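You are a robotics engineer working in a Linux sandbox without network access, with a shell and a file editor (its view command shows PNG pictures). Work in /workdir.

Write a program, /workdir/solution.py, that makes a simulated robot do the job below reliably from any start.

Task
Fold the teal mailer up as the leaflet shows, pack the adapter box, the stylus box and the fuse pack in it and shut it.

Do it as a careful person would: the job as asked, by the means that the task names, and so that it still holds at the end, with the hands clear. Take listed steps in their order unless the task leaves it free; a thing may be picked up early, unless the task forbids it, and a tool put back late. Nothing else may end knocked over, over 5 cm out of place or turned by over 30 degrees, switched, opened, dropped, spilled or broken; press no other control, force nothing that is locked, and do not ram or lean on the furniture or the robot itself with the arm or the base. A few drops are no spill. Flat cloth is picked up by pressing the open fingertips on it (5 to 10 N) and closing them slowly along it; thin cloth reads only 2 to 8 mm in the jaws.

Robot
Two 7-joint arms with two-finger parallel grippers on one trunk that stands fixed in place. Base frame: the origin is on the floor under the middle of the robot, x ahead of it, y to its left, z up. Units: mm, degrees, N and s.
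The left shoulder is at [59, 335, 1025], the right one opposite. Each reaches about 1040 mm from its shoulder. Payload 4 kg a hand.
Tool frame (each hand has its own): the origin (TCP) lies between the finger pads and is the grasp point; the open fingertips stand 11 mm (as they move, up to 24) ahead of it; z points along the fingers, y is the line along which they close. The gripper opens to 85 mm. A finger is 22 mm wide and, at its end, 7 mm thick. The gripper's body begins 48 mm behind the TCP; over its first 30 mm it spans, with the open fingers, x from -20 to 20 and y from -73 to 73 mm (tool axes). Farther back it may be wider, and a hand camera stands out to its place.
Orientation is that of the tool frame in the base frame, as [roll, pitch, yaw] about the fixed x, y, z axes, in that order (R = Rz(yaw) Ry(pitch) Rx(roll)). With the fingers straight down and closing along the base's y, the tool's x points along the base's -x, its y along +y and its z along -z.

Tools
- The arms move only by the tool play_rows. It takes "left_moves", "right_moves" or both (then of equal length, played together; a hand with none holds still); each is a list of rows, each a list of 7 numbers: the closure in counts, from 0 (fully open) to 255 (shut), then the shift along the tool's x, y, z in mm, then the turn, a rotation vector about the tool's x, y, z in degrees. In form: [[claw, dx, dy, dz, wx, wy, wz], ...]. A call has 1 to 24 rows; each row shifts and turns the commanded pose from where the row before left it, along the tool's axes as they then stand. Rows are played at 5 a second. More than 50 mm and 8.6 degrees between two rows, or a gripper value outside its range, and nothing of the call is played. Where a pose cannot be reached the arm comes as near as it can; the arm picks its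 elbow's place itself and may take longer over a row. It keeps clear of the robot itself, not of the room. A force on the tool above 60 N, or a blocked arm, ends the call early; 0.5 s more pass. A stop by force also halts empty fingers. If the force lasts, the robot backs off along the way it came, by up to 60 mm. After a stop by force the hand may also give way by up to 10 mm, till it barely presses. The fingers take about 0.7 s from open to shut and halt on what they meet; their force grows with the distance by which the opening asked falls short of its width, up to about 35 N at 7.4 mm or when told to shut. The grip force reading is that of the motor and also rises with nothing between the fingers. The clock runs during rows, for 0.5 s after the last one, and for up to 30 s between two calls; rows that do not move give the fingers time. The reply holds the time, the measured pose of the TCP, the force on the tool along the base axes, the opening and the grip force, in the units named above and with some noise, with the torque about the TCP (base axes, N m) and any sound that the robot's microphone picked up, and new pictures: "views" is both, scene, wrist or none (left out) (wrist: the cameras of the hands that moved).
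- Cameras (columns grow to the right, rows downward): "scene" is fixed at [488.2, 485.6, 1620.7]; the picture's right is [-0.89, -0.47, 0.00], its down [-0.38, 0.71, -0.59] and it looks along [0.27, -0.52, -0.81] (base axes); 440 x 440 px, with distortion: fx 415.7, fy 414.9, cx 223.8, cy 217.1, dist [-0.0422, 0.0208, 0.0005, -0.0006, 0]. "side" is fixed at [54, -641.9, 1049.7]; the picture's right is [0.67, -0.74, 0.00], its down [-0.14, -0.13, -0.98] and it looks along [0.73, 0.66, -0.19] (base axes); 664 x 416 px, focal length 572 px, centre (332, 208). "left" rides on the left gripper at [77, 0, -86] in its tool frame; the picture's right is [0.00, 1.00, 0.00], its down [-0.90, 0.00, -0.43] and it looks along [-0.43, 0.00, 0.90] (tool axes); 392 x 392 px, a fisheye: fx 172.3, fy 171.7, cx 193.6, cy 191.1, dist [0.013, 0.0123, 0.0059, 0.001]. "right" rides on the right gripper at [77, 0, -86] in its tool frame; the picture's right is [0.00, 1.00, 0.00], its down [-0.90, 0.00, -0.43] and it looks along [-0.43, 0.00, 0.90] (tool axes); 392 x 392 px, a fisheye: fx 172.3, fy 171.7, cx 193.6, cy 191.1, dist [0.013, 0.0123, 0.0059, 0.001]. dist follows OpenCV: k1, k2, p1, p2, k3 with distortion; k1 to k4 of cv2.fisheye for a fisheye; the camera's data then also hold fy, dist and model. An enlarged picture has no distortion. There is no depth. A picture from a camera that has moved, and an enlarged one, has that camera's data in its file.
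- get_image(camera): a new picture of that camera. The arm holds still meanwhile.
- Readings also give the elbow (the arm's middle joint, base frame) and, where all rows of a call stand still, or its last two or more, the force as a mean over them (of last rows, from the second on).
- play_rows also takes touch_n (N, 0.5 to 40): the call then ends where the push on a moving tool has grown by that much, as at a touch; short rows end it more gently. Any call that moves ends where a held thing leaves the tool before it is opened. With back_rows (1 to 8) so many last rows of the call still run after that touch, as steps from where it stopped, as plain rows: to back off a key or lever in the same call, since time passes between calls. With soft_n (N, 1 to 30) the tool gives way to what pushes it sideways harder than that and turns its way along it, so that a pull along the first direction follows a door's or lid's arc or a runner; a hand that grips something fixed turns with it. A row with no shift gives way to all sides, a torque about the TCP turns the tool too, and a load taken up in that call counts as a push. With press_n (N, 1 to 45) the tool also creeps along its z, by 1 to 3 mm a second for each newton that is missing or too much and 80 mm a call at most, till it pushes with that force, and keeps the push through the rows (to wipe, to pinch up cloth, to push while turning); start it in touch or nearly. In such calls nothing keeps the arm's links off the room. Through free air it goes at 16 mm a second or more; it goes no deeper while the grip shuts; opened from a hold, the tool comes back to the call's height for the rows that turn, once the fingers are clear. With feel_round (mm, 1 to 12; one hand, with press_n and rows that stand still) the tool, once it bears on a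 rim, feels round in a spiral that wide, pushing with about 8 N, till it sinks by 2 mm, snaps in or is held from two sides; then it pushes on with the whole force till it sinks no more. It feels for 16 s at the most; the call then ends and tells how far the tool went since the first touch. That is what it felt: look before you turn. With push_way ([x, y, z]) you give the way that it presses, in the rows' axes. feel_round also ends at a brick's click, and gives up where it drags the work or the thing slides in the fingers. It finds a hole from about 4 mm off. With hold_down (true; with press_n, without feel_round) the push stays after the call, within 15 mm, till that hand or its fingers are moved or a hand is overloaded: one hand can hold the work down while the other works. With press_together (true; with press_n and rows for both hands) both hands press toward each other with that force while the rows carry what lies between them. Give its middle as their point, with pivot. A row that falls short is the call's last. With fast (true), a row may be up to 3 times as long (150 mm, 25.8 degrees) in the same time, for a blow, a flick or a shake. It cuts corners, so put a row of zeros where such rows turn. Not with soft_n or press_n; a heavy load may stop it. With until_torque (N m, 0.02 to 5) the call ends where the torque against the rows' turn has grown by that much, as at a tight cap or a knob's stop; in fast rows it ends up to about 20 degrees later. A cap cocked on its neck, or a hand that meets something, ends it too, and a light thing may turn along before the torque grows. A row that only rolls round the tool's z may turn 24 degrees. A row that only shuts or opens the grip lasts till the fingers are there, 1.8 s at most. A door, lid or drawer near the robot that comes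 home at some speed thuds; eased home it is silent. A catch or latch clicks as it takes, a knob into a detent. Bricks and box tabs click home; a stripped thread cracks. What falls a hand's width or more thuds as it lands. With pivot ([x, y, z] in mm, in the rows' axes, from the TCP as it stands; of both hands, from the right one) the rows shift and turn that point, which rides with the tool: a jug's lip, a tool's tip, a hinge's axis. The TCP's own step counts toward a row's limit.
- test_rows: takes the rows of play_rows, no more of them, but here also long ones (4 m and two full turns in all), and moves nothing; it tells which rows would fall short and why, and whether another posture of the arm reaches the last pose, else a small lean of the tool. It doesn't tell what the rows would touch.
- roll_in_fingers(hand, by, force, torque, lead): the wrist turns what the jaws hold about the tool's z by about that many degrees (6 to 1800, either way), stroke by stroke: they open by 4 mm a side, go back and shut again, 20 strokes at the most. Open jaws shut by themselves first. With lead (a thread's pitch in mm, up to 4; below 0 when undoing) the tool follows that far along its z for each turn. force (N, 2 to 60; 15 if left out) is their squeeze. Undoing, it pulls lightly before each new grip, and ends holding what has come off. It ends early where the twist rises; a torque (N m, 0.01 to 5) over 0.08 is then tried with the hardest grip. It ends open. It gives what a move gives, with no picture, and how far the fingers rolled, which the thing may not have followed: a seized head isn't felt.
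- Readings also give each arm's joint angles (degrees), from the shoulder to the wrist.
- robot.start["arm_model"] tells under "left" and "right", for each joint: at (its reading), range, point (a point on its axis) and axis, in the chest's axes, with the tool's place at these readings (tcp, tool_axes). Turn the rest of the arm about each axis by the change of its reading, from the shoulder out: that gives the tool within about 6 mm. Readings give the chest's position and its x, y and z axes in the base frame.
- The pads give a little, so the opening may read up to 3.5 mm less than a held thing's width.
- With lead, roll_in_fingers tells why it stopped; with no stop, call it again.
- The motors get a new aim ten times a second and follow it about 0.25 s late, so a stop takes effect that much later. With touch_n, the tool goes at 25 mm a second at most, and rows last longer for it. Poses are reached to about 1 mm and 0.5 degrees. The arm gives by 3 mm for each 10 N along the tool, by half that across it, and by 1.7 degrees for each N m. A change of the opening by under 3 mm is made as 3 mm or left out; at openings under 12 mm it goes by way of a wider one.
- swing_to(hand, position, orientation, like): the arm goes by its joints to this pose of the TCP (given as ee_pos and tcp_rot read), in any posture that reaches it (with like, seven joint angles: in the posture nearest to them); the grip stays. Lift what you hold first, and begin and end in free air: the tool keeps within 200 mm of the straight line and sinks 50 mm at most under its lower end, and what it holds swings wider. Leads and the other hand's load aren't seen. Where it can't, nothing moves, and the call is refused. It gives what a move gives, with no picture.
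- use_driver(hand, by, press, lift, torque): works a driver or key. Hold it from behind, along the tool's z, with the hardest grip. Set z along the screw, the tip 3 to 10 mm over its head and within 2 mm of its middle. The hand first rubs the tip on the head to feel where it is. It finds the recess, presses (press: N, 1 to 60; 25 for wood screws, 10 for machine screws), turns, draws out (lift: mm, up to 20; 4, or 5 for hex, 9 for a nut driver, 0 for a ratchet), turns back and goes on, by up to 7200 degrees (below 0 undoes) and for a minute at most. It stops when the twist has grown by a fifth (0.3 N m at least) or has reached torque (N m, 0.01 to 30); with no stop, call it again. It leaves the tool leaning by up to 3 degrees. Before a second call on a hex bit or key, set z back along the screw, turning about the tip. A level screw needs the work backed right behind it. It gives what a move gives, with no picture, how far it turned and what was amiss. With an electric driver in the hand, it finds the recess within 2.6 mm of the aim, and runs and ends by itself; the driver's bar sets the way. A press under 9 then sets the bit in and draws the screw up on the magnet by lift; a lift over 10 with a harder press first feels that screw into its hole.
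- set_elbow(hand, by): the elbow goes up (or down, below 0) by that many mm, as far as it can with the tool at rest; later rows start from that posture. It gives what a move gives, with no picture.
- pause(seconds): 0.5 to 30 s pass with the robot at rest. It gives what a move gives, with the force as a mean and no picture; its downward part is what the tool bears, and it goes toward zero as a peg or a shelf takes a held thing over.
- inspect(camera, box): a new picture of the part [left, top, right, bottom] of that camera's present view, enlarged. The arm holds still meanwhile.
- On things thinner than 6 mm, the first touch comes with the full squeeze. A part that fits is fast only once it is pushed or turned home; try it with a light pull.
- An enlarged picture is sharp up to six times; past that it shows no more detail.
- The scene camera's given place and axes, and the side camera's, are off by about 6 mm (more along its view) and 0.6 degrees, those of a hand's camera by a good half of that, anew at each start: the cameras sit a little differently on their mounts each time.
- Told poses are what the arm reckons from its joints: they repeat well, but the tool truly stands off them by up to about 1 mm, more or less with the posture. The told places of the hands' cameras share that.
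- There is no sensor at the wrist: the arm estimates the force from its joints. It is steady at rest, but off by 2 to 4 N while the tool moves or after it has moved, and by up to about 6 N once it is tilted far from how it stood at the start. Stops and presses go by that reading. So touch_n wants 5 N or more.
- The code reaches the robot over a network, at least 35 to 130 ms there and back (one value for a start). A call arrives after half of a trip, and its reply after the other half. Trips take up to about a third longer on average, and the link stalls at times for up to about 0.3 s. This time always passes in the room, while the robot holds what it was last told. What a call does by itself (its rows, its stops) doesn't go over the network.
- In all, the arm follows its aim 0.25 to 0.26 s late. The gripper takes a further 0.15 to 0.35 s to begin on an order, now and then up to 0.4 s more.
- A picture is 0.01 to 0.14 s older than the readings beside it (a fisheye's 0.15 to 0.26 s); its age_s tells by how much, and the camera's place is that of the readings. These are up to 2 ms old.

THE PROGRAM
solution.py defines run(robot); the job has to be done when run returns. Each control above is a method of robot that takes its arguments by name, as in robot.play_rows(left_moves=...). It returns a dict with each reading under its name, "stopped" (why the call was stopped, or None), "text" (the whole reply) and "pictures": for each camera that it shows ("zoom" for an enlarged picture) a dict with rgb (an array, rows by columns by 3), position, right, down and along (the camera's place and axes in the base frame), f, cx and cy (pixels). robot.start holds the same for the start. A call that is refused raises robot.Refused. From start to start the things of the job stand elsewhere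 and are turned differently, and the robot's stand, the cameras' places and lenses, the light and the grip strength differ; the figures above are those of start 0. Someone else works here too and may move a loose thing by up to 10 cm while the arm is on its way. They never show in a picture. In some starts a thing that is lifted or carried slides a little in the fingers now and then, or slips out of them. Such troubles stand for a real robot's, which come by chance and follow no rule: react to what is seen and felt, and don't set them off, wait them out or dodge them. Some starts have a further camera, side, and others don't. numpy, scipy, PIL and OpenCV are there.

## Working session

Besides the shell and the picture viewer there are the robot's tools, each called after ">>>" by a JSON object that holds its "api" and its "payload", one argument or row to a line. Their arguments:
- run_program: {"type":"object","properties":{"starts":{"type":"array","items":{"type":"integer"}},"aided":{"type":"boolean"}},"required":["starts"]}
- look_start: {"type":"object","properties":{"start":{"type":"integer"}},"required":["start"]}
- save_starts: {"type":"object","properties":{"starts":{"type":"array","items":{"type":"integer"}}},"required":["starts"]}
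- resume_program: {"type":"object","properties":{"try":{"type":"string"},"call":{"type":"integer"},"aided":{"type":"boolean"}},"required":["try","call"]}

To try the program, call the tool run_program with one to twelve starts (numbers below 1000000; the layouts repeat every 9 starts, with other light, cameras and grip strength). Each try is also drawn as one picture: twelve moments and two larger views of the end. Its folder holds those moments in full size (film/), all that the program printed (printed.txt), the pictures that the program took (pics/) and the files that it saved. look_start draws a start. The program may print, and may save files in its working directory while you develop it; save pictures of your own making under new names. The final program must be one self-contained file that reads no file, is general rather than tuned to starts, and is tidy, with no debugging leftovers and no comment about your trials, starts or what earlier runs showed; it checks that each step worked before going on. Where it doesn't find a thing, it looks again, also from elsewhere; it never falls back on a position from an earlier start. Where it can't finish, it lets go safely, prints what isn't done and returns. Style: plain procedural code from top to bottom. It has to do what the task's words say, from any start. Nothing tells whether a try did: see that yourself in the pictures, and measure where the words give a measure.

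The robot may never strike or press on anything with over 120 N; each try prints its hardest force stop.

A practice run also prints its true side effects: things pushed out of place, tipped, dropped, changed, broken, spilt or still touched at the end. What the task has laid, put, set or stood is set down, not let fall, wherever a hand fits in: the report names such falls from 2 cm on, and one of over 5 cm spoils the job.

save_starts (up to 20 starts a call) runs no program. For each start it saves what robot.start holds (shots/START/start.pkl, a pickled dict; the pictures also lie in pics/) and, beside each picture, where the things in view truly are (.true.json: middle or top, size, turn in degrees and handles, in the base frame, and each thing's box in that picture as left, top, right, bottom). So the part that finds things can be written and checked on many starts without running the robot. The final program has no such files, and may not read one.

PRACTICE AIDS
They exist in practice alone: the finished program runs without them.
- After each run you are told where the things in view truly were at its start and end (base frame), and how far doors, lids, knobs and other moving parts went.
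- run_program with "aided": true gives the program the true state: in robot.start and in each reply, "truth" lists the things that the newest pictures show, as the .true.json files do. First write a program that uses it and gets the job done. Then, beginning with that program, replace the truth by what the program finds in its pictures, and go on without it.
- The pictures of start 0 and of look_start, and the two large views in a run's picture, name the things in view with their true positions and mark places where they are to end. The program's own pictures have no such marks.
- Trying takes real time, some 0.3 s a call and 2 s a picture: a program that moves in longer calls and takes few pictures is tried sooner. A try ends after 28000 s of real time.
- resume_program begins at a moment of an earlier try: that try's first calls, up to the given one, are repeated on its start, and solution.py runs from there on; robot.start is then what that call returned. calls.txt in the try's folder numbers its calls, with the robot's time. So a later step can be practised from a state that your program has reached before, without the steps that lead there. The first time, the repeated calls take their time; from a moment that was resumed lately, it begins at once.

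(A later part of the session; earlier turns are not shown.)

```bash
cd /workdir; cat f/x_weak.py; cat f/dev.py; cat f/build.py; cat f/lg.py
```

```text
# ---- experiment: the first attempt of each fold is weakened
X = SimpleNamespace(cap=None, seen=set(), stop=None, rng=None)
def capped(f):
    return lambda s, angle, *a, **k: f(s, angle if X.cap is None else min(angle, X.cap), *a, **k)
on_back_wall, on_front_wall, at_tuck, on_raised_wing = map(capped, (on_back_wall, on_front_wall, at_tuck, on_raised_wing))
_ways = dict(EAR_WAYS)
def weak(f, low, high):
    def g(*a):
        key = (f.__name__, *a[:2]); first = key not in X.seen; X.seen.add(key)
        X.rng = X.rng or np.random.default_rng(int(abs(S.robot.start['left_ee_pos'][0] * 10 + S.origin[1] * 100)))
        if first:
            X.cap = int(X.rng.integers(low, high)); log('WEAK', key, X.cap)
            if f.__name__ == 'fold_ear': EAR_WAYS[a[1]] = _ways[a[1]][:X.cap] + _ways[a[1]][X.cap - 1:X.cap] * (len(_ways[a[1]]) - X.cap)
            if f.__name__ in ('roll_side', 'lower_lid'): X.stop = [f.__name__, X.cap]
        try: f(*a)
        finally: X.cap = X.stop = None; EAR_WAYS.update(_ways)
    return g
_move = move
def move(s, way, **o):
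    r = _move(s, way, **o)
    if X.stop and sys._getframe(1).f_code.co_name == X.stop[0]:
        X.stop[1] -= 1
        if X.stop[1] == 0: X.stop = None; S.aim[s] = measured(s); raise Blocked('simulated stop')
    return r
fold_back_wall = weak(fold_back_wall, 100, 150); fold_front_wall = weak(fold_front_wall, 70, 140)
fold_ear = weak(fold_ear, 5, 9); fold_tuck = weak(fold_tuck, 60, 105); fold_wing = weak(fold_wing, 70, 145)
roll_side = weak(roll_side, 2, 7); lower_lid = weak(lower_lid, 3, 7)


# ================================================================ development only
import pickle, zlib, base64, builtins, time, sys, copy
RESUME = None
STOP_AFTER = None
D = SimpleNamespace(n=0, truth={}, pics=[], checks={}, done=[], t0=time.time(), skip=[])
def log(*a): builtins.print(*a, file=open('log.txt', 'a'))
def print(*a):
    log('PRINT', *a); builtins.print(*a)
def I(x): return ','.join(str(int(round(float(k)))) for k in x)
def note(r):
    for t in r.get('truth') or []: D.truth[t['name'].replace('teal mailer ', '')] = t
def short(n): return ''.join(w[0] for w in n.split()) if ' ' in n else n
def tangles(): return {n: t['now'] for n, t in D.truth.items() if 'now' in t}
_call = call
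def call(control, **a):
    f = sys._getframe(1); names = []
    while f and len(names) < 2:
        if f.f_code.co_name not in ('play', 'move', 'swing', 'enter', '<lambda>', 'dwell', 'take_picture', '<listcomp>', 'repeat', 'fold'): names.append(f'{f.f_code.co_name}:{f.f_lineno}')
        f = f.f_back
    before = tangles(); D.n += 1
    try: r = _call(control, **a)
    except S.robot.Refused as e:
        log(f'#{D.n} REFUSED', control, names, e); raise
    note(r)
    t = f"#{D.n} {S.reading['clock']:.0f}s {control[:5]} {names[0]}"
    for s in SIDES:
        if HAND[s] + '_moves' in a or a.get('hand') == HAND[s]:
            p = measured(s)[0]; q = np.abs(S.reading[HAND[s] + '_joint angles']); room = min((np.array([175, 126, 175, 145, 175, 117, 175]) - q).min(), q[3])
            t += f" {HAND[s][0]} {I(to_mailer(p))} F {I(force(s) @ turn(UP, S.yaw))} w{gap_of(s):.0f}" + (f" TIGHT {I(S.reading[HAND[s] + '_joint angles'])}" if room < 6 else '')
    if r['stopped']: t += ' STOP ' + r['stopped'][11:75]
    for k in r:
        if 'reach' in k or k == 'heard': t += f' <{k}={r[k]}>'
    if control == 'swing_to' and np.abs(np.array(a['like']) - S.reading[a['hand'] + '_joint angles']).max() > 15: t += f" WANTED {I(a['like'])} GOT {I(S.reading[a['hand'] + '_joint angles'])}"
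    t += ' | ' + ' '.join(f'{short(n)}={v:.0f}' for n, v in tangles().items() if abs(v - before.get(n, 0)) > 2)
    log(t); return r
_take = take_picture
def take_picture(s, *a, **k):
    p = _take(s, *a, **k)
    f = sys._getframe(1); names = []
    while f:
        if f.f_code.co_name[0] != '<' and f.f_code.co_name != 'g': names.append(f.f_code.co_name)
        f = f.f_back
    q = {k: v for k, v in p.items() if k not in ('smooth', 'teal', 'hue', 'clear')}; q['rgb'] = cv2.imencode('.png', p['rgb'])[1]
    D.pics.append(dict(picture=q, call=D.n, stack=names[:8], truth=copy.deepcopy(D.truth), fresh=[t['name'] for t in S.reading.get('truth') or []], state=state(True), hinges=getattr(D, 'hinges', ()),
                       reading={k: v for k, v in S.reading.items() if k not in ('pictures', 'truth', 'text', 'arm_model')}))
    return p
def state(light=False): return copy.deepcopy({k: v for k, v in vars(S).items() if k not in ('robot', 'reading')})
def true_pose():
    m = D.truth['teal mailer']; return np.array(m['centre'][:2]), wrap(m['yaw'] + 90, 180)
def true_item(name):
    t = D.truth[name]; return np.array(t['centre'], float) - [0, 0, 8], t['yaw']
def compare(tag):
    if 'teal mailer' not in D.truth: return
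    c, y = true_pose(); T = tangles()
    log(f'   {tag} at {S.origin.round(1)} {S.yaw:.1f} err {(S.origin[:2] - c).round(1)} {S.yaw - y:.1f} tilt {D.truth["teal mailer"].get("tilt")} |', ' '.join(f'{short(n)}={v:.0f}' + (f'({S.angle[n]:.0f})' if abs(S.angle[n] - v) > 2 else '') for n, v in T.items() if abs(v) > 2 or abs(S.angle[n]) > 3))
_track = track
def track(pictures, expected):
    t = time.process_time(); q = _track(pictures, expected); log(f'   track {q:.2f} pic {len(D.pics) - 1} cpu {time.process_time() - t:.1f}'); return q
_see = see_mailer
def see_mailer(sides, expected):
    D.hinges = expected; r = _see(sides, expected); compare('look' if r else 'LOST'); D.hinges = (); return r
_cal = calibrate
def calibrate():
    r = _cal(); compare(f'calibrate {r}'); return r
_edge = find_table_edge
def find_table_edge(pictures):
    r = _edge(pictures); log('   edge', r, S.edge, S.edge_yaw); return r
_height = set_table_height
def set_table_height(z):
    log(f'   table {S.origin[2]:.1f} -> {z:.1f}'); _height(z)
_fit_item = fit_item
def fit_item(picture, name, centre, reach, yaws):
    r = _fit_item(picture, name, centre, reach, yaws); t = ''
    if name in D.truth:
        c, y = true_item(name); t = f'err {(r[1] - c).round(1)} {wrap(r[2] - y, 180):.1f} tilt {D.truth[name].get("tilt")}'
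    log(f'   item {name} pic {len(D.pics) - 1} at {I(to_mailer(r[1]))} {wrap(r[2] - S.yaw, 180):.0f} score {r[0]:.2f} col {colour_share(picture, name, r[1], r[2]):.2f}', t); return r
class Halt(BaseException): pass
def checkpointed(f, label):
    def g(*a, **k):
        name = label(*a); top = not getattr(D, 'depth', 0)
        if top and name in D.skip: D.skip.remove(name); D.done.append(name); return
        if top:
            log(f'=== {name} (call {D.n})'); D.checks[D.n] = (state(), list(D.done), D.truth.copy(), dict(S.reading, pictures=None, truth=None))
        D.depth = getattr(D, 'depth', 0) + 1
        try: f(*a, **k)
        finally: D.depth -= 1
        if top:
            D.done.append(name)
            if STOP_AFTER and STOP_AFTER in name: raise Halt
    return g
repeat = checkpointed(repeat, lambda *a: a[0]); survey = checkpointed(survey, lambda: 'survey')
_begin = begin
def begin(robot):
    _begin(robot); note(robot.start); S.origin, S.yaw = np.array([600., 0, 740]), 0.
    if RESUME:
        start, D.n, (st, D.skip, truth, reading) = pickle.loads(zlib.decompress(base64.b64decode(RESUME)))
        S.robot = Again(robot, start); vars(S).update(st); S.reading = reading; D.truth = truth
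class Again:
    def __init__(s, r, start): s.r = r; s.start = start
    def __getattr__(s, k): return getattr(s.r, k)
_run = run
def run(robot):
    try: _run(robot)
    except Halt: pass
    finally:
        open('dev.pkl', 'wb').write(pickle.dumps(dict(start=S.robot.start, pics=D.pics, checks=D.checks)))
        compare('end'); builtins.print('calls', D.n, 'clock', S.reading['clock'], 'real', round(time.time() - D.t0), 'last', D.done[-1:])
#!/usr/bin/env python3
# build.py [final] [vision] [stop=NAME] [RUNDIR:call] [extra.py]
import sys,pickle,zlib,base64,glob
F='/workdir/f/'
src=''.join(open(F+n).read() for n in ('a_core.py','b_see.py','c_steps.py'))
if 'final' not in sys.argv:
    dev=open(F+'dev.py').read()
    for a in sys.argv[1:]:
        if a=='vision': dev=dev.replace('STUB = True','STUB = False')
        elif a.startswith('stop='): dev=dev.replace('STOP_AFTER = None','STOP_AFTER = '+repr(a[5:]))
        elif a.endswith('.py'): dev+=open(a).read()
        elif ':' in a:
            t,c=a.split(':'); d=pickle.load(open(glob.glob(f'/workdir/runs/{t}*')[0]+'/dev.pkl','rb'))
            dev=dev.replace('RESUME = None','RESUME = '+repr(base64.b64encode(zlib.compress(pickle.dumps((d['start'],int(c),d['checks'][int(c)]))))))
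    src+=dev
open('/workdir/solution.py','w').write(src); print(len(src),'bytes',src.count('\n'),'lines')
#!/usr/bin/env python3
# lg.py RUN : one line per step with the number of tries and anything odd
import sys,re,glob
for f in sorted(glob.glob(f'/workdir/runs/{sys.argv[1]}*/log.txt')):
    L=open(f).read().split('\n'); out=[]; name=None; steps=[]
    for l in L:
        if l.startswith('==='): name=re.sub(r' \(call.*','',l[4:]); steps.append([name,[]])
        elif steps: steps[-1][1].append(l)
    for name,ls in steps:
        n=sum(1 for i,l in enumerate(ls) if re.search(r'swing (fold_\w+|roll_side|lift_side|lift_lid|flatten_wing|lower_lid|press_lid|put_in|relocate)\b',l))
        sq=sum(1 for l in ls if 'swing push_square' in l)//2
        odd=[l for l in ls if 'LOST' in l or 'PRINT' in l or 'REFUSED' in l or 'TIGHT' in l or 'reach' in l or ('STOP' in l and 'held thing' not in l)]
        re_look=sum(1 for l in ls if l.startswith('   track') and not float(l.split()[1])>0.7)
        if n+sq>1 or odd or re_look: out.append(f"{name.replace('the ','')} x{n+sq}"+(f' relook{re_look}' if re_look else '')+(f' odd{len(odd)}' if odd else ''))
    print(f.split('/')[-2],'; '.join(out))
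```

```bash
cd /workdir; cat f/b_see.py | sed -n 1,330p
```

```text
# ---------------------------------------------------------------- the blank: hinged panels of 3 mm card

def rectangle(u0, u1, v0, v1):
    return [(u0, v0), (u1, v0), (u1, v1), (u0, v1)]


def blank_panels():
    """name: (parent, point on the hinge, axis that it folds about, convex outline), for the flat blank."""
    tuck = [(214, 77), (250, 77), (258, 75.4), (264.8, 70.8), (269.4, 64), (271, 56)]
    panels = {
        'bottom': (None, None, None, rectangle(-51.5, 51.5, -93.5, 93.5)),
        'front wall': ('bottom', (-51.5, 0), V, rectangle(-114.5, -51.5, -90, 90)),
        'back wall': ('bottom', (51.5, 0), -V, rectangle(51.5, 114.5, -90, 90)),
        'lid': ('back wall', (114.5, 0), -V, rectangle(114.5, 214, -82, 82)),
        'tuck flap': ('lid', (214, 0), -V, tuck + [(u, -v) for u, v in tuck[::-1]])}
    ear = [(55.5, 90), (55.5, 133), (59, 137.3), (96, 137.3), (111.4, 111), (112.3, 90)]
    wing = [(118, 82), (120, 94), (128, 108.5), (141, 122), (159, 135.8), (188.4, 135.8), (207.4, 82)]
    for s in SIDES:
        side = HAND[s] + ' '
        for name, parent, hinge, outline in (
                ('lid wing', 'lid', 82, wing),
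                ('back ear', 'back wall', 90, ear),
                ('front ear', 'front wall', 90, [(-u, v) for u, v in ear]),
                ('outer wall', 'bottom', 93.5, rectangle(-52.7, 52.7, 93.5, 156.5)),
                ('wall top', side + 'outer wall', 156.5, rectangle(-48.7, 48.7, 156.5, 163.5)),
                ('inner wall', side + 'wall top', 163.5, [(-48.7, 163.5), (48.7, 163.5), (45.7, 224), (-45.7, 224)])):
            panels[side + name] = parent, (0, s * hinge), s * U, [(u, s * v) for u, v in outline]
    return panels


PANELS = blank_panels()
HINGES = list(PANELS)[1:]


def blank_shapes():
    """Each panel as a solid (its planes' normals and limits, and which of them are teal, as cut edges are brown), and
    points along the borders of all faces with their panels and directions."""
    flat = [np.array(panel[3], np.float32) for panel in PANELS.values()]
    solids, samples = [], []
    for k, outline in enumerate(flat):
        planes = [[0, 0, 1, 3, True], [0, 0, -1, 0, True]]
        for first, second in zip(outline, np.roll(outline, -1, axis=0)):
            along = unit(second - first)
            out = np.array([along[1], -along[0]])
            out *= np.sign(out @ (first - outline.mean(0)))
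            beyond = tuple(first + 0.4 * (second - first) + 0.5 * out)
            planes.append([*out, 0, out @ first, any(cv2.pointPolygonTest(other, beyond, False) > 0 for other in flat)])
            count = max(1, round(np.linalg.norm(second - first) / 7))
            samples += [[k, *first + (second - first) * (n + 0.5) / count, face, *along, 0]
                        for n in range(count) for face in (0, 3)]
        planes = np.array(planes, float)
        solids.append((planes[:, :3], planes[:, 3], planes[:, 4] > 0))
    samples = np.array(samples)
    return solids, samples[:, 0].astype(int), samples[:, 1:4], samples[:, 4:]


SOLIDS, EDGE_PANEL, EDGE_POINT, EDGE_WAY = blank_shapes()


def placements(origin, yaw, angles):
    """Rotations and shifts that take each panel from the flat blank to where it is."""
    placed = {'bottom': (turn(UP, yaw), np.asarray(origin, float))}
    for name in HINGES:
        parent, hinge, axis, _ = PANELS[name]
        (rotation, shift), step, pivot = placed[parent], turn(axis, angles[name]), np.array([*hinge, 1.5])
        placed[name] = rotation @ step, shift + rotation @ (pivot - step @ pivot)
    return np.array([rotation for rotation, _ in placed.values()]), np.array([shift for _, shift in placed.values()])


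def placed_now():
    return placements(S.origin, S.yaw, S.angle)


def edge_points(placed, chosen):
    panels = EDGE_PANEL[chosen]
    return np.einsum('nij,nj->ni', placed[0][panels], EDGE_POINT[chosen]) + placed[1][panels]


def edges_of(hinges):
    """Which edge points move with these hinges."""
    moving = set(hinges)
    for name in HINGES:
        if PANELS[name][0] in moving:
            moving.add(name)
    return np.array([name in moving for name in PANELS])[EDGE_PANEL]


def place_point(name, point):
    """Where a point of the flat blank now lies in the mailer's frame."""
    rotations, shifts = placements([0, 0, 0], 0, S.angle)
    k = list(PANELS).index(name)
    return rotations[k] @ point + shifts[k]


def outlines(placed):
    return [np.c_[panel[3], np.full(len(panel[3]), 1.5)] @ rotation.T + shift
            for panel, rotation, shift in zip(PANELS.values(), *placed)]


def corners():
    return np.vstack(outlines(placed_now()))


def cast(placed, eye, rays):
    """For each ray, the panel that it meets first (-1 for none) and whether it meets teal there."""
    depth, panel, teal = np.full(len(rays), np.inf), np.full(len(rays), -1), np.zeros(len(rays), bool)
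    for k, (normals, limits, coloured) in enumerate(SOLIDS):
        normals = normals @ placed[0][k].T
        slope = normals @ rays.T
        reach = (limits - normals @ (eye - placed[1][k]))[:, None] / (slope + 1e-12)
        entry = np.where(slope < 0, reach, 0)
        near = entry.max(0)
        hit = near < np.minimum(depth, np.where(slope < 0, np.inf, reach).min(0))
        depth[hit], panel[hit], teal[hit] = near[hit], k, coloured[entry[:, hit].argmax(0)]
    return panel, teal


# ---------------------------------------------------------------- cameras

MOUNT_DOUBT = [2.5, 2.5, 3.5, 0.2, 0.2, 0.2, 1]     # a camera's shift and tilt on its mount; pixels that teal bleeds by
STRAY_DOUBT = [0.7, 0.7, 0.7, 0.08, 0.08, 0.08, 0]  # the same for the arm's error in one posture


def camera_axes(picture):
    return np.column_stack([picture[key] for key in ('right', 'down', 'along')])


def viewpoint(picture):
    """Place and axes of a hand's camera, corrected by what is known of how it sits on its mount."""
    mount, tool = S.mount[picture['side']] + picture.get('stray', 0), picture['tool']
    tilt = Rotation.from_rotvec(tool @ mount[3:6], degrees=True).as_matrix()
    return picture['position'] + tool @ mount[:3], tilt @ camera_axes(picture)


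def project(picture, points):
    eye, axes = viewpoint(picture)
    x, y, z = np.moveaxis((points - eye) @ axes, -1, 0)
    if picture.get('model') == 'fisheye':
        radius = np.hypot(x, y) + 1e-9
        angle = np.arctan2(radius, z)
        scale = angle * np.polyval([*picture['dist'][::-1], 1], angle ** 2) / radius
    else:
        scale = 1 / np.maximum(z, 1e-3)
    return np.stack([picture['cx'] + picture['f'] * x * scale,
                     picture['cy'] + picture.get('fy', picture['f']) * y * scale], -1) - 0.5


def sample(image, pixels):
    """The image's values at an array of pixels; zero outside it."""
    return cv2.remap(image, pixels.astype(np.float32), None, cv2.INTER_LINEAR)


def arm_spheres(s):
    """Centre and radius of spheres that cover a hand and its forearm; the first eight cover the fingers."""
    position, axes, _ = measured(s)
    half = gap_of(s) / 2
    parts = [(0, y * side, z, radius) for side in SIDES
             for y, z, radius in ((half + 5, 6, 18), (half + 8, -12, 21), (half + 22, -32, 25), (52, -58, 30))]
    parts += [(0, 0, -65, 42), (80, 0, -100, 30), (-40, 0, -102, 30), (45, 0, -152, 56)]
    parts += [(0, 0, z, 54) for z in range(-105, -HAND_LENGTH, -40)]
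    forearm = np.linspace(position - HAND_LENGTH * axes[:, 2], S.reading[HAND[s] + '_elbow'], 8)
    return [(position + axes @ part[:3], part[3]) for part in parts] + [(point, 58) for point in forearm]


def fill(picture, shapes):
    """The pixels covered by convex shapes, each given by its corners."""
    mask = np.zeros(picture['rgb'].shape[:2], np.uint8)
    pixels = np.round(16 * np.clip(project(picture, np.vstack(shapes)), -2000, 2000)).astype(np.int32)
    for shape in np.split(pixels, np.cumsum([len(shape) for shape in shapes])[:-1]):
        cv2.fillConvexPoly(mask, cv2.convexHull(shape), 1, shift=4)
    return mask > 0


def prepare(picture, s):
    """Add to a picture how teal each pixel is, and which pixels are clear of the hands."""
    picture = dict(picture, side=s, tool=measured(s)[1])
    ball = np.array([turn(UP, azimuth) @ turn(V, rise) @ U for azimuth in range(0, 360, 30) for rise in range(-75, 76, 30)])
    balls = [centre + radius * ball for centre, radius in arm_spheres(s)[:8] + arm_spheres(-s)]
    hands = fill(picture, [points for points in balls if ((points - picture['position']) @ picture['along']).min() > 5])
    smooth = cv2.GaussianBlur(picture['rgb'].astype(np.float32), (0, 0), 0.7)
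    red, green, blue = np.moveaxis(smooth, -1, 0)
    return dict(picture, clear=np.pad(~hands[4:-4, 4:-4], 4).astype(np.float32), smooth=smooth,
                teal=(green + blue) / 2 - red, hue=ramp((np.minimum(green, blue) - red) / (green + 12), 0, 0.45))


def lens_of(s):
    """The hand camera's data for where the hand is now."""
    start = S.robot.start
    lens = dict(start['pictures'][HAND[s]], side=s, tool=measured(s)[1])
    change = lens['tool'] @ Rotation.from_euler('xyz', start[HAND[s] + '_tcp_rot'], degrees=True).as_matrix().T
    lens['position'] = measured(s)[0] + change @ (lens['position'] - np.array(start[HAND[s] + '_ee_pos']))
    lens.update({key: change @ lens[key] for key in ('right', 'down', 'along')})
    return lens


def take_picture(s, points=None, margin=6):
    """A picture from a hand's camera: the whole view, or the enlarged part round these points."""
    if points is None:
        return prepare(call('get_image', camera=HAND[s])['pictures'][HAND[s]], s)
    lens = lens_of(s)
    size = len(lens['rgb'])
    pixels = project(lens, points)
    middle, half = (pixels.min(0) + pixels.max(0)) / 2, min(np.ptp(pixels, axis=0).max() / 2 + margin, size / 3)
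    middle = np.clip(middle, half, size - half)
    box = np.r_[middle - half, middle + half].round().astype(int).tolist()
    return prepare(call('inspect', camera=HAND[s], box=box)['pictures']['zoom'], s)


def in_view(picture, points):
    """Which points lie inside the picture and clear of the hands."""
    return sample(picture['clear'], project(picture, points)[None])[0] > 0.9


# ---------------------------------------------------------------- fitting the mailer to pictures

def expected_edges(picture, placed, chosen):
    """Those of the chosen edge points where teal should end in the picture: their numbers, places and directions, and a
    step of one pixel from each toward the side that is not teal."""
    eye, _ = viewpoint(picture)
    numbers = np.arange(len(EDGE_PANEL))[chosen]
    numbers = numbers[in_view(picture, edge_points(placed, numbers))]
    points, panels = edge_points(placed, numbers), EDGE_PANEL[numbers]
    ways = np.einsum('nij,nj->ni', placed[0][panels], EDGE_WAY[numbers])
    across = np.cross(ways, points - eye)
    distance, length = np.linalg.norm(points - eye, axis=1), np.linalg.norm(across, axis=1) + 1e-9
    step = across * (distance / length / picture['f'])[:, None]
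    panel, teal = (found.reshape(4, -1) for found in
                   cast(placed, eye, np.vstack([points + pixels * step - eye for pixels in (-2, -0.1, 0.1, 1.6)])))
    forward, backward = teal[0] & teal[1] & ~teal[2] & ~teal[3], ~teal[0] & ~teal[1] & teal[2] & teal[3]
    keep = (forward | backward) & (panel[1:3] == panels).any(0) & (length > 0.3 * distance)
    return numbers[keep], points[keep], ways[keep], (step * np.where(forward, 1, -1)[:, None])[keep]


def find_edges(picture, points, steps, reach):
    """Look along each step, about `reach` mm either way, for where teal ends: how many steps off, and how plainly."""
    if not len(points):
        return np.zeros(0), np.zeros(0)
    size = np.linalg.norm(steps, axis=1)[:, None]
    width = np.maximum(reach / size, 1.5)
    count = int(min(2 * np.median(width), 30)) + 3
    offsets = np.arange(-count, count + 1)
    pixels = project(picture, points[:, None] + offsets[:, None] * steps[:, None])
    teal, hue = sample(picture['teal'], pixels), sample(picture['hue'], pixels)
    slope = teal[:, :-2] - teal[:, 2:]
    before, peak, after = slope[:, :-2], slope[:, 1:-1], slope[:, 2:]
    plain = np.clip(1.5 * (hue[:, :-4] - np.minimum(hue[:, 3:-1], hue[:, 4:])), 0, 1) * (peak >= np.maximum(before, after))
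    exact = offsets[2:-2] + np.clip((after - before) / (2 * (2 * peak - before - after) + 1e-6), -0.5, 0.5)
    plain = plain * np.exp(-0.5 * (exact / width) ** 2)
    best = np.arange(len(points)), plain.argmax(1)
    return exact[best], plain[best]


def agreement(pictures, placed, chosen, reach):
    """How plainly each of the expected edge points is seen."""
    found = []
    for picture in pictures:
        _, points, _, steps = expected_edges(picture, placed, chosen)
        found.append(find_edges(picture, points, steps, reach)[1])
    return np.concatenate(found)


def known(pictures):
    return np.r_[S.origin, S.yaw, [S.angle[name] for name in HINGES], S.mount[1], S.mount[-1],
                 np.ravel([picture.get('stray', np.zeros(7)) for picture in pictures])]


def set_known(pictures, values):
    S.origin, S.yaw, S.angle = values[:3].copy(), values[3], dict(zip(HINGES, values[4:]))
    S.mount[1], S.mount[-1], *strays = values[4 + len(HINGES):].reshape(-1, 7).copy()
    for picture, stray in zip(pictures, strays):
        picture['stray'] = stray


def fit(pictures, reaches, shift, hinges=(), calibrate=False, chosen=slice(None)):
    """Adjust the mailer's place (off by about `shift` mm) and the angles in `hinges` ({name: how far off}) until the
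    expected edges fall on those seen.  Calibrating also adjusts the table's height and the cameras."""
    doubt = np.r_[shift, shift, 10 * calibrate, shift / 3, [dict(hinges).get(name, 0) for name in HINGES],
                  calibrate * np.r_[MOUNT_DOUBT * 2, STRAY_DOUBT * len(pictures)]]
    guess, values, free = known(pictures), known(pictures), np.flatnonzero(doubt)

    def misfit(numbers, seen):
        values[free] = numbers
        set_known(pictures, values)
        placed, errors = placed_now(), []
        for picture, edges, pixels, normals, weights in seen:
            off = ((project(picture, edge_points(placed, edges)) - pixels) * normals).sum(1) + S.mount[picture['side']][6]
            errors.append(weights * np.sign(off) * np.sqrt(np.log1p((off / tolerance) ** 2)) * tolerance)
        return np.concatenate([*errors, (values - guess)[free] / doubt[free]])

    for reach in reaches:
        seen, tolerance = [], 0.35 * reach
        for picture in pictures:
            edges, points, ways, steps = expected_edges(picture, placed_now(), chosen)
            offsets, plain = find_edges(picture, points, steps, reach)
            points = points + offsets[:, None] * steps
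            pixels = project(picture, points)
            normals = (project(picture, points + ways) - pixels) @ [[0, 1], [-1, 0]]
            normals *= np.sign(((project(picture, points + steps) - pixels) * normals).sum(1))[:, None]
            seen.append((picture, edges, pixels, normals / np.linalg.norm(normals, axis=1)[:, None], 0.6 * np.sqrt(plain)))
        misfit(least_squares(misfit, values[free], args=(seen,), max_nfev=5, x_scale='jac').x, seen)


def search_place(pictures, reach, swing):
    """Try places up to `reach` mm and `swing` degrees away for the one with teal inside the outline and none outside."""
    for spacing in (12, 4):
        probes = []
        for picture in pictures:
            _, points, _, steps = (part[::2] for part in expected_edges(picture, placed_now(), slice(None)))
            steps = 0.7 * spacing * steps / np.linalg.norm(steps, axis=1)[:, None]
            probes.append((picture, np.vstack([points - steps, points + steps]) - S.origin))
        line = np.arange(-reach, reach + 1, spacing)
        places = S.origin + np.array([(x, y, 0) for x in line for y in line])
        turns = np.arange(-swing, swing + 0.1, spacing / 3)
        scores = np.zeros((len(turns), len(places)))
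        for score, angle in zip(scores, turns):
            for picture, points in probes:
                inside, outside = np.hsplit(sample(picture['hue'], project(picture, places[:, None] + points @ turn(UP, angle).T)), 2)
                score += (inside * (1.3 - outside)).sum(1)
        best = np.unravel_index(scores.argmax(), scores.shape)
        S.origin, S.yaw, reach, swing = places[best[1]], S.yaw + turns[best[0]], 16, 4


def likeness(pictures, angles, chosen=slice(None)):
    """How well the mailer at these angles explains the pictures: by the teal that it covers and by its edges."""
    placed = placements(S.origin, S.yaw, angles)
    covered = sum(((picture['hue'] - 0.5) * picture['clear'])[fill(picture, outlines(placed))].sum() for picture in pictures)
    return covered / 12 + (agreement(pictures, placed, chosen, 3) - 0.4).sum()


def sweep_hinges(pictures, ranges):
```

```bash
cd /workdir; cat f/b_see.py | sed -n 330,600p
```

```text
def sweep_hinges(pictures, ranges):
    """Try hinges through {name: (from, to)}, parents first, and leave each where it explains the pictures best."""
    for name in [name for name in HINGES if name in ranges] * min(2, len(ranges)):
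        chosen, now = edges_of([name]), S.angle[name]
        _, hinge, axis, _ = PANELS[name]
        lever = np.abs((EDGE_POINT[chosen] - [*hinge, 0]) @ np.cross(axis, UP)).max()
        S.angle[name] = max([now, *np.arange(*ranges[name], 300 / lever)],
                            key=lambda angle: likeness(pictures, {**S.angle, name: angle}, chosen) - abs(angle - now) / 30)


def share_seen(pictures, chosen=slice(None), least=25):
    """The share of the expected edge points that are seen; not a number where fewer than `least` are in view."""
    plain = agreement(pictures, placed_now(), chosen, 1.5)
    return np.mean(plain > 0.4) if len(plain) >= least else np.nan


def track(pictures, expected):
    """Follow the mailer from where it was last seen, after a step that should have set hinges to {name: angle}.
    Tells whether the pictures bear the result out."""
    def refine(turned, favour=0):
        fit(pictures, (5, 3, 2), 3, {name: 4 if name in turned else 1.5 for name in HINGES if name not in S.locked})
        return likeness(pictures, S.angle) + favour, known(pictures)

    fit(pictures, (8, 4), 3, chosen=~edges_of(expected))
    before = known(pictures)
    sweep_hinges(pictures, {name: (min(S.angle[name], angle) - 12, min(max(S.angle[name], angle) + 12, 94))
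                            for name, angle in expected.items()})
    results = [refine(expected)]
    if expected:
        set_known(pictures, before)
        S.angle.update(expected)
        results.append(refine(expected, favour=12))
    set_known(pictures, max(results, key=lambda result: result[0])[1])
    amiss = [name for k, name in enumerate(HINGES, 1)
             if name not in S.locked and share_seen(pictures, EDGE_PANEL == k, 4 if name in expected else 7) < 0.3]
    if 0 < len(amiss) < 6:
        sweep_hinges(pictures, dict.fromkeys(amiss, (-20, 94)))
        refine(amiss)
    return share_seen(pictures)


# ---------------------------------------------------------------- the table and the items

def balanced(picture):
    """Red, green and blue of a picture, scaled so that the pale table top is about 1 in each."""
    colours = picture['smooth'].reshape(-1, 3)
    pale = colours.min(1) - np.ptp(colours, axis=1)
    table = np.median(colours[pale >= np.percentile(pale, 85)], axis=0)
    return np.moveaxis(picture['smooth'] / table, -1, 0)


def table_colour(picture):
    colours = balanced(picture)
    return ramp(colours.min(0) / (colours.max(0) + 0.01), 0.6, 0.85) * ramp(colours.min(0), 0.3, 0.5)


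def item_colour(picture, name):
    """How much each pixel has the orange of the stylus box, the yellow of the fuse pack or the adapter box's blue."""
    red, green, blue = balanced(picture) + 0.03
    if name == 'stylus box':
        return ramp((red - green) / red, 0.3, 0.42) * ramp((green - blue) / green, 0.15, 0.4)
    if name == 'fuse pack':
        return ramp((green - blue) / green, 0.2, 0.5) * ramp((green - red) / red, -0.3, -0.2)
    return ramp((blue - green) / blue, 0.1, 0.3)


def grid(xs, ys, height):
    return np.stack(np.broadcast_arrays(np.asarray(xs)[:, None], ys, height), -1)


def find_table_edge(pictures):
    """The line between the robot and the mailer across which the table's colour begins."""
    best, colours = (0, None, None), [table_colour(picture) for picture in pictures]
    for yaw in np.arange(-15, 15.1, 0.5):
        points = S.origin + grid(np.arange(-320, -20), np.arange(-330, 331, 10), 0) @ turn(UP, yaw).T
        top = [sample(colour, project(picture, points)) for picture, colour in zip(pictures, colours)]
        rise = sum(np.mean(seen[4:] - seen[:-4], axis=1) for seen in top) / len(pictures)
        best = max(best, (rise.max(), points[rise.argmax() + 2, 33], yaw), key=lambda entry: entry[0])
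    _, S.edge, S.edge_yaw = best
    return best[0] > 0.12


def is_bare(picture, shape, own):
    """Whether a rectangle (centre, size, yaw) shows plain table top, apart from the item whose outline is `own`."""
    centre, (length, width), yaw = shape
    points = centre + grid(np.linspace(-0.5, 0.5, 24) * length, np.linspace(-0.5, 0.5, 24) * width, 0) @ turn(UP, yaw).T
    others = (np.abs((points - own[0]) @ turn(UP, own[2]))[..., :2] > np.add(own[1], 30) / 2).any(-1)
    return sample(table_colour(picture), project(picture, points))[others].min() > 0.4


def likely_places(pictures, name):
    """Up to three places on the table where a patch of an item's colour stands out, the plainest first."""
    points = grid(S.edge[0] + np.arange(0, 520, 4), np.arange(-560, 561, 4), S.origin[2])
    colour = sum(sample(item_colour(picture, name) * picture['clear'], project(picture, points + ITEM_HEIGHT * UP))
                 for picture in pictures)
    patch = cv2.GaussianBlur(colour, (0, 0), 3) - 1.5 * cv2.GaussianBlur(colour, (0, 0), 9)
    peaks = (patch == cv2.dilate(patch, np.ones((15, 15)))) & (patch > 0.01)
    return points[peaks][np.argsort(-patch[peaks])][:3]


def fit_item(picture, name, centre, reach, yaws):
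    """Near `centre`, find the place and yaw at which an item's top face best matches the picture, by the contrast along
    its four sides and its printed stripe.  Gives the mean contrast, the place and the yaw."""
    length, width = ITEMS[name]
    along = np.linspace(-0.42, 0.42, 8)
    lines = [(np.c_[along * length, np.full(8, side * width)], (0, way))
             for side, way in ((0.5, 1), (-0.5, 1), (0.27, 1), (0.38, -1))]
    lines += [(np.c_[np.full(8, side * length), along * width], (1, 0)) for side in (0.5, -0.5)]
    pixel = np.linalg.norm(centre - picture['position']) / picture['f']
    for spacing in (3, 1.2, 0.4):
        apart = max(pixel, 0.7 * spacing)
        probes = np.array([[points + sign * apart * np.array(way) for points, way in lines] for sign in (-1, 1)])
        probes = np.c_[probes.reshape(-1, 2), np.full(96, ITEM_HEIGHT)]
        steps = np.arange(-reach, reach + 0.1, spacing)
        places = centre + grid(steps, steps, 0).reshape(-1, 3)
        scores = []
        for yaw in yaws:
            colours = sample(picture['smooth'], project(picture, places[:, None] + probes @ turn(UP, yaw).T))
            first, second = np.moveaxis(colours.reshape(-1, 2, 6, 2, 4, 3).mean(4), 1, 0)
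            contrast = np.abs(first - second).max(-1)
            contrast[:, 2:4] = np.maximum(first - second, 0).max(-1)[:, 2:4]
            scores.append(np.log1p(contrast / (0.05 * np.maximum(first, second).max(-1) + 3)).mean((1, 2)))
        turned, placed = np.unravel_index(np.argmax(scores), np.shape(scores))
        centre, yaw, reach = places[placed], yaws[turned], spacing
        yaws = yaw + spacing * np.linspace(-1.5, 1.5, 9)
    return np.max(scores), centre, yaw


def colour_share(picture, name, centre, yaw):
    """How much of an item's coloured part shows its colour."""
    length, width = ITEMS[name]
    across = np.linspace(0.3, 0.35, 3) if name == 'adapter box' else np.linspace(-0.42, 0.2, 8)
    points = centre + grid(np.linspace(-0.42, 0.42, 12) * length, across * width, ITEM_HEIGHT) @ turn(UP, yaw).T
    return sample(item_colour(picture, name), project(picture, points)).mean()


# ---------------------------------------------------------------- looking

FIRST_LOOK = (610, 0, 740)      # the middle of the space that is searched for the blank
VIEWS = ((-40, 190, 0, 22), (-10, 190, -140, 5), (40, 320, 0, 35))      # other places to look from, for view_pose()


def look_from(view):
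    for s in sorted(free_hands(), key=lambda s: -s * S.origin[1]):
        rise(s)
        swing(s, [view_pose(s, *view)])


def watch_all():
    for s in free_hands():
        watch(s)


def calibrate():
    """Fit the flat blank and the cameras' mounts to several views.  Tells whether the pictures bear the result out."""
    pictures = []
    for view in VIEWS[:2]:
        look_from(view)
        pictures += [take_picture(s, corners()) for s in SIDES]
    watch_all()
    pictures += [take_picture(s, corners()) for s in SIDES]
    fit(pictures, (10, 5, 3, 2), 50, calibrate=True)
    for picture in pictures[-2:]:       # most later pictures are taken in this posture
        S.mount[picture['side']] += picture.pop('stray')
    return share_seen(pictures[-2:]) > 0.7


def survey():
    """Find the blank, learn how the cameras sit, and find the table's edge and the items."""
    for view in (None, *VIEWS):
        S.origin, S.yaw, S.angle = np.array(FIRST_LOOK, float), 0, dict.fromkeys(HINGES, 0)
        S.mount = {s: np.zeros(7) for s in SIDES}
        if view:
            look_from(view)
        search_place([take_picture(s) for s in SIDES], 240, 44)
        if calibrate() and find_table_edge([take_picture(s) for s in SIDES]):
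            return find_items(ITEMS)
    raise Unfinished('find the blank and the edge of the table')


def set_table_height(height):
    """Take the table's height as the fingers feel it, and keep the cameras in agreement with that."""
    for s in SIDES:
        S.mount[s][:3] += (height - S.origin[2]) * UP @ watch_pose(s)[1]
    S.origin = np.r_[S.origin[:2], height]


def see_mailer(sides, expected):
    """Bring the mailer's place and folds up to date, searching round about if it is not where it was.  `expected` holds
    the angles that the last step should have left.  Tells whether the mailer is seen."""
    before, results = known([]), [(0.45, None)]
    for searching in (False, True):
        set_known([], before)
        if searching:
            search_place([take_picture(s) for s in sides], 120, 32)
        region = np.vstack([corners(), *outlines(placements(S.origin, S.yaw, {**S.angle, **expected}))])
        results.append((track([take_picture(s, region) for s in sides], expected), known([])))
        if results[-1][0] > 0.7:
            break
    best = max(results, key=lambda result: result[0])[1]
    set_known([], before if best is None else best)
    return best is not None


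def glance(sides=None):
    """Look at the mailer within a step, with the hands that are watching.  Gives how far its corners have moved."""
    before, sides = outlines(placed_now())[0], sides or sorted(S.watching)
    if sides and not see_mailer(sides, {}):
        raise Blocked('the mailer is not to be seen')
    return np.linalg.norm(outlines(placed_now())[0] - before, axis=1).max()


def look(expected):
    """Look at the mailer after a step, from elsewhere too if need be."""
    watch_all()
    for view in (None, *VIEWS):
        if view:
            release()
            look_from(view)
        if see_mailer(free_hands(), expected):
            return watch_all()
    raise Unfinished('find the mailer again')


def standing(point):
    """The point on the table, or on the mailer's bottom, under the given one."""
    u, v, _ = to_mailer(point)
    return to_base([u, v, 3 if abs(u) < 50 and abs(v) < 90 else 0])


def see_item(s, name, place, from_above=False):
    """Look closely at a place for an item, and note where it lies if it is there.  A plain outline needs less of the
    item's colour, and none from right above, where glare can hide it."""
    picture = take_picture(s, place + grid((-70, 70), (-70, 70), ITEM_HEIGHT).reshape(-1, 3))
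    contrast, centre, yaw = fit_item(picture, name, standing(place), 30, np.arange(0, 360, 6))
    found = contrast > 1.15 and (from_above or colour_share(picture, name, centre, yaw) > (0.04 if contrast > 1.5 else 0.3))
    if found:
        S.item[name] = centre, yaw
    return found


def item_is_at(name, place):
    nearest = sorted(free_hands(), key=lambda s: np.linalg.norm(measured(s)[0] - place))
    return any(see_item(s, name, place) for s in nearest)


def find_items(names):
    """Look for items where they were last seen, then wherever their colours show, then from other viewpoints."""
    missing = list(names)
    for view in (None, *VIEWS):
        if view:
            look_from(view)
        missing = [name for name in missing if not (name in S.item and item_is_at(name, S.item[name][0]))]
        pictures = [take_picture(s) for s in free_hands() if missing]
        missing = [name for name in missing if not any(item_is_at(name, place) for place in likely_places(pictures, name))]
        if not missing:
            return watch_all()
    raise Unfinished(f'find the {missing[0]}')
```

```bash
cd /workdir; for d in runs/073_start104 runs/073_start111 runs/073_start105; do echo "## $d"; awk '/=== lock the/{f=1} f' $d/log.txt | grep -v "take_pic\|watch\|rise\|track\|see_mailer" | cut -c1-170 | head -42; done
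```

```text
## runs/073_start104
=== lock the right side wall (call 225)
WEAK ('roll_side', -1, 'bottom, narrow') 3
#226 655s swing swing_directly:270 r 0,-259,285 F 1,1,-1 w85 | 
#227 657s play_ roll_side:1320 r 0,-227,26 F 1,1,0 w0 | 
#228 660s play_ roll_side:1321 r 1,-121,112 F 0,2,2 w59 | row=68 rwt=19 riw=46 rbe=84 bw=81
#229 663s play_ roll_side:1322 r 4,-87,82 F 0,5,1 w46 | rfe=89 row=86 riw=77 rbe=88
PRINT Stopped while trying to lock the right side wall: simulated stop
#230 665s play_ back_off:346 r -41,-114,141 F 1,4,0 w60 | rfe=87 rwt=8 riw=39
#232 673s swing swing_directly:270 r -7,-191,289 F 0,2,0 w60 | 
#234 675s play_ release:982 l 1,44,53 F 1,2,1 w0 | 
#236 685s swing swing_directly:270 l -13,191,290 F 0,0,0 w0 | row=42
   look at [588.1 -53.7 739.2] -1.0 err [-0.9 -1.7] 0.0 tilt 0 | lfe=90 rfe=87(89) fw=87 lbe=88(91) row=42(46) rwt=8 riw=38(31) llw=31 rbe=79(87) bw=81
#240 700s swing swing_directly:270 l -9,42,285 F -1,1,0 w85 | 
#241 702s play_ hold:966 l -8,42,127 F -1,1,0 w0 | 
   look at [587.9 -54.  739.2] -1.0 err [-1.1 -2. ] 0.0 tilt 0 | lfe=90 rfe=87(89) fw=87 lbe=88(91) row=42(46) rwt=8 riw=38(32) llw=31 rbe=79(86) bw=81
#243 704s play_ hold:970 l 4,42,36 F 0,1,2 w0 | 
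#244 706s play_ hold:971 l 4,43,30 F 1,1,3 w0 | 
#245 707s play_ hold:973 l 4,42,29 F -13,10,40 w0 | 
   look at [588.2 -53.7 739.2] -1.0 err [-0.8 -1.7] 0.0 tilt 0 | lfe=90 rfe=87 fw=87 lbe=88(91) row=42(46) rwt=8 riw=38(32) llw=31 rbe=79(86) bw=81
#247 713s swing swing_directly:270 r 5,-139,286 F 0,3,0 w85 | 
#248 715s play_ roll_side:1320 r 5,-130,96 F 1,4,1 w85 | 
#249 716s play_ roll_side:1321 r 7,-116,80 F 0,2,2 w85 | row=35 rwt=11 riw=50
#250 718s play_ roll_side:1322 r 7,-87,86 F 5,2,4 w48 | rfe=89 row=85 rwt=74 riw=35 rbe=88
#251 721s play_ roll_side:1323 r 17,-88,63 F 6,-1,13 w45 | row=90 rwt=78 riw=69
#252 722s play_ roll_side:1324 r 16,-88,61 F 5,2,11 w45 | riw=77
#253 724s play_ roll_side:1325 r 14,-90,63 F 5,5,7 w44 | riw=79
#254 727s play_ roll_side:1326 r 20,-86,45 F 6,9,22 w68 | riw=68
#255 730s play_ roll_side:1329 r 17,-91,33 F -1,4,19 w66 | rwt=89 riw=72
#256 731s play_ roll_side:1329 r 17,-91,33 F -3,2,23 w66 | 
#257 732s play_ roll_side:1329 r 17,-91,33 F -5,1,30 w67 | 
#258 733s play_ roll_side:1329 r 17,-91,33 F -6,1,36 w67 | 
#259 734s play_ roll_side:1329 r 17,-91,33 F -9,0,43 w67 | 
#260 740s play_ roll_side:1335 r -23,-88,91 F 1,2,3 w28 STOP row 6 (right hand): the held thing left the tool; the commanded  | row=80 rwt=56 riw=54 rbe=88
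#261 741s play_ roll_side:1335 r -23,-89,91 F 1,3,4 w28 | rwt=58
#263 750s swing swing_directly:270 r -7,-190,289 F 1,1,0 w28 | 
   look at [589.8 -56.  739.2] -1.3 err [-1.2 -1. ] -0.3 tilt 0 | lfe=90 rfe=87 fw=87 lbe=88(91) row=79(53) rwt=58(36) riw=52(50) llw=30 rbe=82(86) bw=84
#266 759s swing swing_directly:270 r 5,-140,285 F 1,4,0 w85 | 
#267 761s play_ roll_side:1320 r 5,-130,96 F 0,4,1 w85 | row=52 rwt=53
#268 762s play_ roll_side:1321 r 7,-115,79 F 1,3,1 w85 | 
#269 764s play_ roll_side:1322 r 5,-89,89 F -5,-2,11 w65 | row=73 rwt=-8 riw=99 rbe=86
#270 766s play_ roll_side:1323 r 8,-77,64 F -7,8,18 w60 | row=77 rwt=1 riw=114 rbe=105
#271 768s play_ roll_side:1324 r 10,-79,62 F -4,7,8 w63 | rwt=5 riw=111
## runs/073_start111
=== lock the right side wall (call 219)
WEAK ('roll_side', -1, 'bottom, narrow') 2
#220 629s swing swing_directly:270 r 0,-259,285 F -1,3,-2 w85 | 
#221 631s play_ roll_side:1320 r 0,-225,27 F 0,1,-2 w0 | rwt=4 riw=29
#222 635s play_ roll_side:1321 r 0,-120,113 F -1,-1,-2 w58 | rfe=83 rwt=14 row=69 riw=54 fw=78 rbe=83 bw=78
PRINT Stopped while trying to lock the right side wall: simulated stop
#223 638s play_ back_off:346 r -41,-148,174 F -1,0,-3 w72 | rwt=3 riw=27
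#225 644s swing swing_directly:270 r -5,-191,290 F -1,0,-1 w72 | 
#227 647s play_ release:982 l 1,43,53 F -4,1,0 w0 | 
#229 657s swing swing_directly:270 l -14,190,290 F -2,1,-1 w0 | row=33
   look at [589.  -26.5 739.2] -1.2 err [-0.   1.5] -0.2 tilt 0 | rfe=74 rwt=3 row=33 riw=27 lfe=85 fw=78 rbe=74(72) lbe=87(91) llw=30 bw=78
#233 672s swing swing_directly:270 l -9,42,285 F -4,2,0 w85 | 
#234 674s play_ hold:966 l -9,42,127 F -3,0,2 w0 | 
   look at [588.7 -27.2 739.2] -1.3 err [-0.3  0.8] -0.3 tilt 0 | rfe=74 rwt=3 row=33 riw=27 lfe=85 fw=78 rbe=74 lbe=87(91) llw=30 bw=78
#236 676s play_ hold:970 l 3,41,36 F -3,1,-1 w0 | 
#237 677s play_ hold:971 l 3,42,29 F -4,2,2 w0 | 
#238 679s play_ hold:973 l 4,41,29 F -16,9,39 w0 | 
   look at [589.8 -27.8 739.2] -1.3 err [-0.2  1.2] -0.3 tilt 0 | rfe=74 rwt=3 row=33 riw=27 lfe=85 fw=78 rbe=74 lbe=87(91) llw=30 bw=78
#240 685s swing swing_directly:270 r 0,-259,285 F 1,2,-1 w85 | 
#241 687s play_ roll_side:1320 r 0,-226,27 F -1,1,-4 w0 | 
#242 691s play_ roll_side:1321 r 1,-120,112 F -1,1,-4 w58 | rfe=86 rwt=9 row=78 riw=43 rbe=86
#243 694s play_ roll_side:1322 r 5,-87,83 F 0,1,-1 w45 | rfe=89 rwt=14 row=89 riw=80 rbe=89
#244 697s play_ roll_side:1323 r 10,-85,54 F -1,-1,0 w34 | riw=131
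#245 698s play_ roll_side:1324 r 10,-86,52 F -1,5,-2 w22 | rwt=33 riw=126
#246 701s play_ roll_side:1325 r 12,-91,55 F -1,0,-6 w15 | rwt=48 riw=123
#247 703s play_ roll_side:1326 r 17,-91,48 F -9,-3,20 w14 | rwt=50
#248 704s play_ roll_side:1329 r 20,-91,41 F -6,-3,20 w14 | 
#249 706s play_ roll_side:1329 r 21,-90,38 F -7,-4,18 w15 | 
#250 707s play_ roll_side:1329 r 21,-91,38 F -9,-4,27 w14 | 
#251 708s play_ roll_side:1329 r 21,-91,37 F -11,-6,32 w14 | 
#252 709s play_ roll_side:1329 r 21,-91,37 F -12,-5,38 w14 | 
#253 710s play_ roll_side:1329 r 21,-91,37 F -12,-7,46 w14 | 
#254 712s play_ roll_side:1335 r -20,-90,95 F 1,0,0 w28 | rfe=87 rwt=30 row=82 riw=74 rbe=87
#256 722s swing swing_directly:270 r -5,-191,289 F -1,0,-3 w28 | 
   look at [594.3 -30.4 739.2] -0.7 err [-0.7  1.6] -0.7 tilt 0 | rfe=77 rwt=30(1) row=82(54) riw=74(27) lfe=85 fw=78 rbe=77(50) lbe=87(91) llw=30 bw=78
#259 733s swing swing_directly:270 r 5,-140,285 F 0,2,-3 w85 | 
#260 735s play_ roll_side:1320 r 5,-131,97 F 0,3,-1 w85 | row=51
#261 736s play_ roll_side:1321 r 7,-116,80 F -3,2,-2 w85 | 
#262 739s play_ roll_side:1322 r 5,-90,90 F -4,-2,9 w65 | rfe=85 rwt=-14 row=75 riw=101 rbe=85
#263 741s play_ roll_side:1323 r 7,-79,66 F -10,4,16 w61 | rfe=103 rwt=-3 row=78 riw=115 rbe=103
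#264 743s play_ roll_side:1324 r 9,-78,66 F -8,4,8 w63 | rwt=0 riw=112
#265 744s play_ roll_side:1325 r 11,-81,66 F -4,7,5 w64 | rfe=98 rwt=5 row=76 riw=108 rbe=98
## runs/073_start105
=== lock the right side wall (call 253)
WEAK ('roll_side', -1, 'bottom, narrow') 6
#254 734s swing swing_directly:270 r 0,-259,285 F 0,-3,-1 w85 | 
#255 736s play_ roll_side:1320 r 0,-226,27 F -1,-3,-1 w0 | riw=27
#256 740s play_ roll_side:1321 r 1,-121,113 F -3,-3,-3 w58 | row=69 rwt=14 riw=51
#257 743s play_ roll_side:1322 r 5,-86,83 F -5,-3,-2 w44 | rfe=89 row=89 riw=79
#258 746s play_ roll_side:1323 r 10,-85,53 F -5,-3,-2 w32 | rwt=11 riw=135
#259 747s play_ roll_side:1324 r 10,-86,52 F -4,1,-4 w22 | rwt=25
#260 749s play_ roll_side:1325 r 11,-90,55 F -4,0,-14 w13 | rwt=46 riw=126
PRINT Stopped while trying to lock the right side wall: simulated stop
#261 751s play_ back_off:346 r -34,-90,124 F -4,-1,-4 w28 | rfe=86 row=51 rwt=21 riw=75
#263 760s swing swing_directly:270 r -4,-191,289 F -1,-1,-2 w28 | 
#265 763s play_ release:982 l 0,44,48 F 1,0,0 w0 | 
#267 772s swing swing_directly:270 l -16,190,290 F 1,1,-1 w0 | 
   look at [ 589.8 -101.1  739.6] -1.3 err [-0.2  0.9] -0.3 tilt 0 | rfe=86(89) fw=86 row=50(72) rwt=21(24) riw=75(24) lfe=87 rbe=88 bw=85 lbe=88(92) llw=28
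#271 787s swing swing_directly:270 l -9,43,285 F 0,1,-1 w85 | 
#272 789s play_ hold:966 l -9,42,127 F 0,2,-1 w0 | 
   look at [ 588.8 -101.4  739.6] -1.4 err [-1.2  0.6] -0.4 tilt 0 | rfe=86(89) fw=86 row=50(72) rwt=21(-21) riw=75(14) lfe=87 rbe=88 bw=85 lbe=88(92) llw=28
#274 792s play_ hold:970 l 4,42,35 F 2,0,-2 w0 | 
#275 793s play_ hold:971 l 4,42,30 F 0,1,2 w0 | 
#276 795s play_ hold:973 l 4,41,29 F -12,9,38 w0 | 
   look at [ 591.8 -102.4  739.6] -1.4 err [ 0.8 -0.4] -0.4 tilt 0 | rfe=86(24) fw=86 row=50(71) rwt=21(-21) riw=75(14) lfe=87 rbe=87(37) bw=85 lbe=88(92) llw=28
#278 801s swing swing_directly:270 r 4,-140,285 F -2,-2,-5 w85 | 
#279 802s play_ roll_side:1320 r 5,-130,96 F -3,-2,-4 w85 | 
#280 803s play_ roll_side:1321 r 7,-115,79 F -3,-2,-3 w85 | 
#281 806s play_ roll_side:1322 r 5,-90,91 F -8,-8,12 w65 | row=74 rwt=-14 riw=97
#282 808s play_ roll_side:1323 r 6,-79,61 F -13,1,12 w60 | row=78 rwt=-3 riw=119 rbe=102
#283 810s play_ roll_side:1324 r 10,-79,60 F -3,5,2 w60 | row=81 lfe=85 rbe=111
#284 811s play_ roll_side:1325 r 10,-81,60 F -3,5,-6 w60 | rbe=107
#285 814s play_ roll_side:1326 r 13,-83,55 F -18,1,37 w62 | lfe=80 rbe=101
#286 815s play_ roll_side:1329 r 14,-83,53 F -18,-1,43 w62 | rwt=-1 riw=122
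#287 817s play_ roll_side:1335 r 2,-87,64 F -1,-1,-6 w59 STOP row 6 (left hand): the force on the tool passed its limit at 60  | rfe=105 row=85 rwt=-6 riw=125 rbe=89 bw=8
PRINT Stopped while trying to lock the right side wall: stopped in row 6 (left hand): the force on the tool passed its limit at 60 N (the readings are from after the stop
#288 818s play_ back_off:346 r -46,-89,132 F -3,-2,-4 w73 | rfe=86 row=50 rwt=3 riw=75
#290 828s swing swing_directly:270 r -5,-190,290 F 0,-2,-2 w73 | 
#292 831s play_ release:982 l 2,35,81 F 0,1,-1 w0 | 
#294 840s swing swing_directly:270 l -15,190,290 F 1,1,-1 w0 | 
   look at [587.1 -97.6 739.6] -6.4 err [-0.9  0.4] -0.4 tilt 0 | rfe=86(3) fw=87 row=50(70) rwt=3(38) riw=75(12) lfe=78(86) rbe=88(37) bw=85 lbe=88(92) llw=28
#298 854s swing swing_directly:270 l -9,42,285 F 0,1,-2 w85 | 
#299 856s play_ hold:966 l -9,42,126 F 0,1,-1 w0 | 
   look at [586.9 -97.7 739.6] -6.4 err [-1.1  0.3] -0.4 tilt 0 | rfe=86(2) fw=87 row=50(48) rwt=3(38) riw=75(45) lfe=78(86) rbe=88(37) bw=85 lbe=88(91) llw=28
#301 859s play_ hold:970 l 3,42,36 F 1,1,0 w0 | 
```

```bash
cd /workdir; python3 f/build.py final; cp solution.py /tmp/solution_final_b.py
```

```text
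76762 bytes 1720 lines
```

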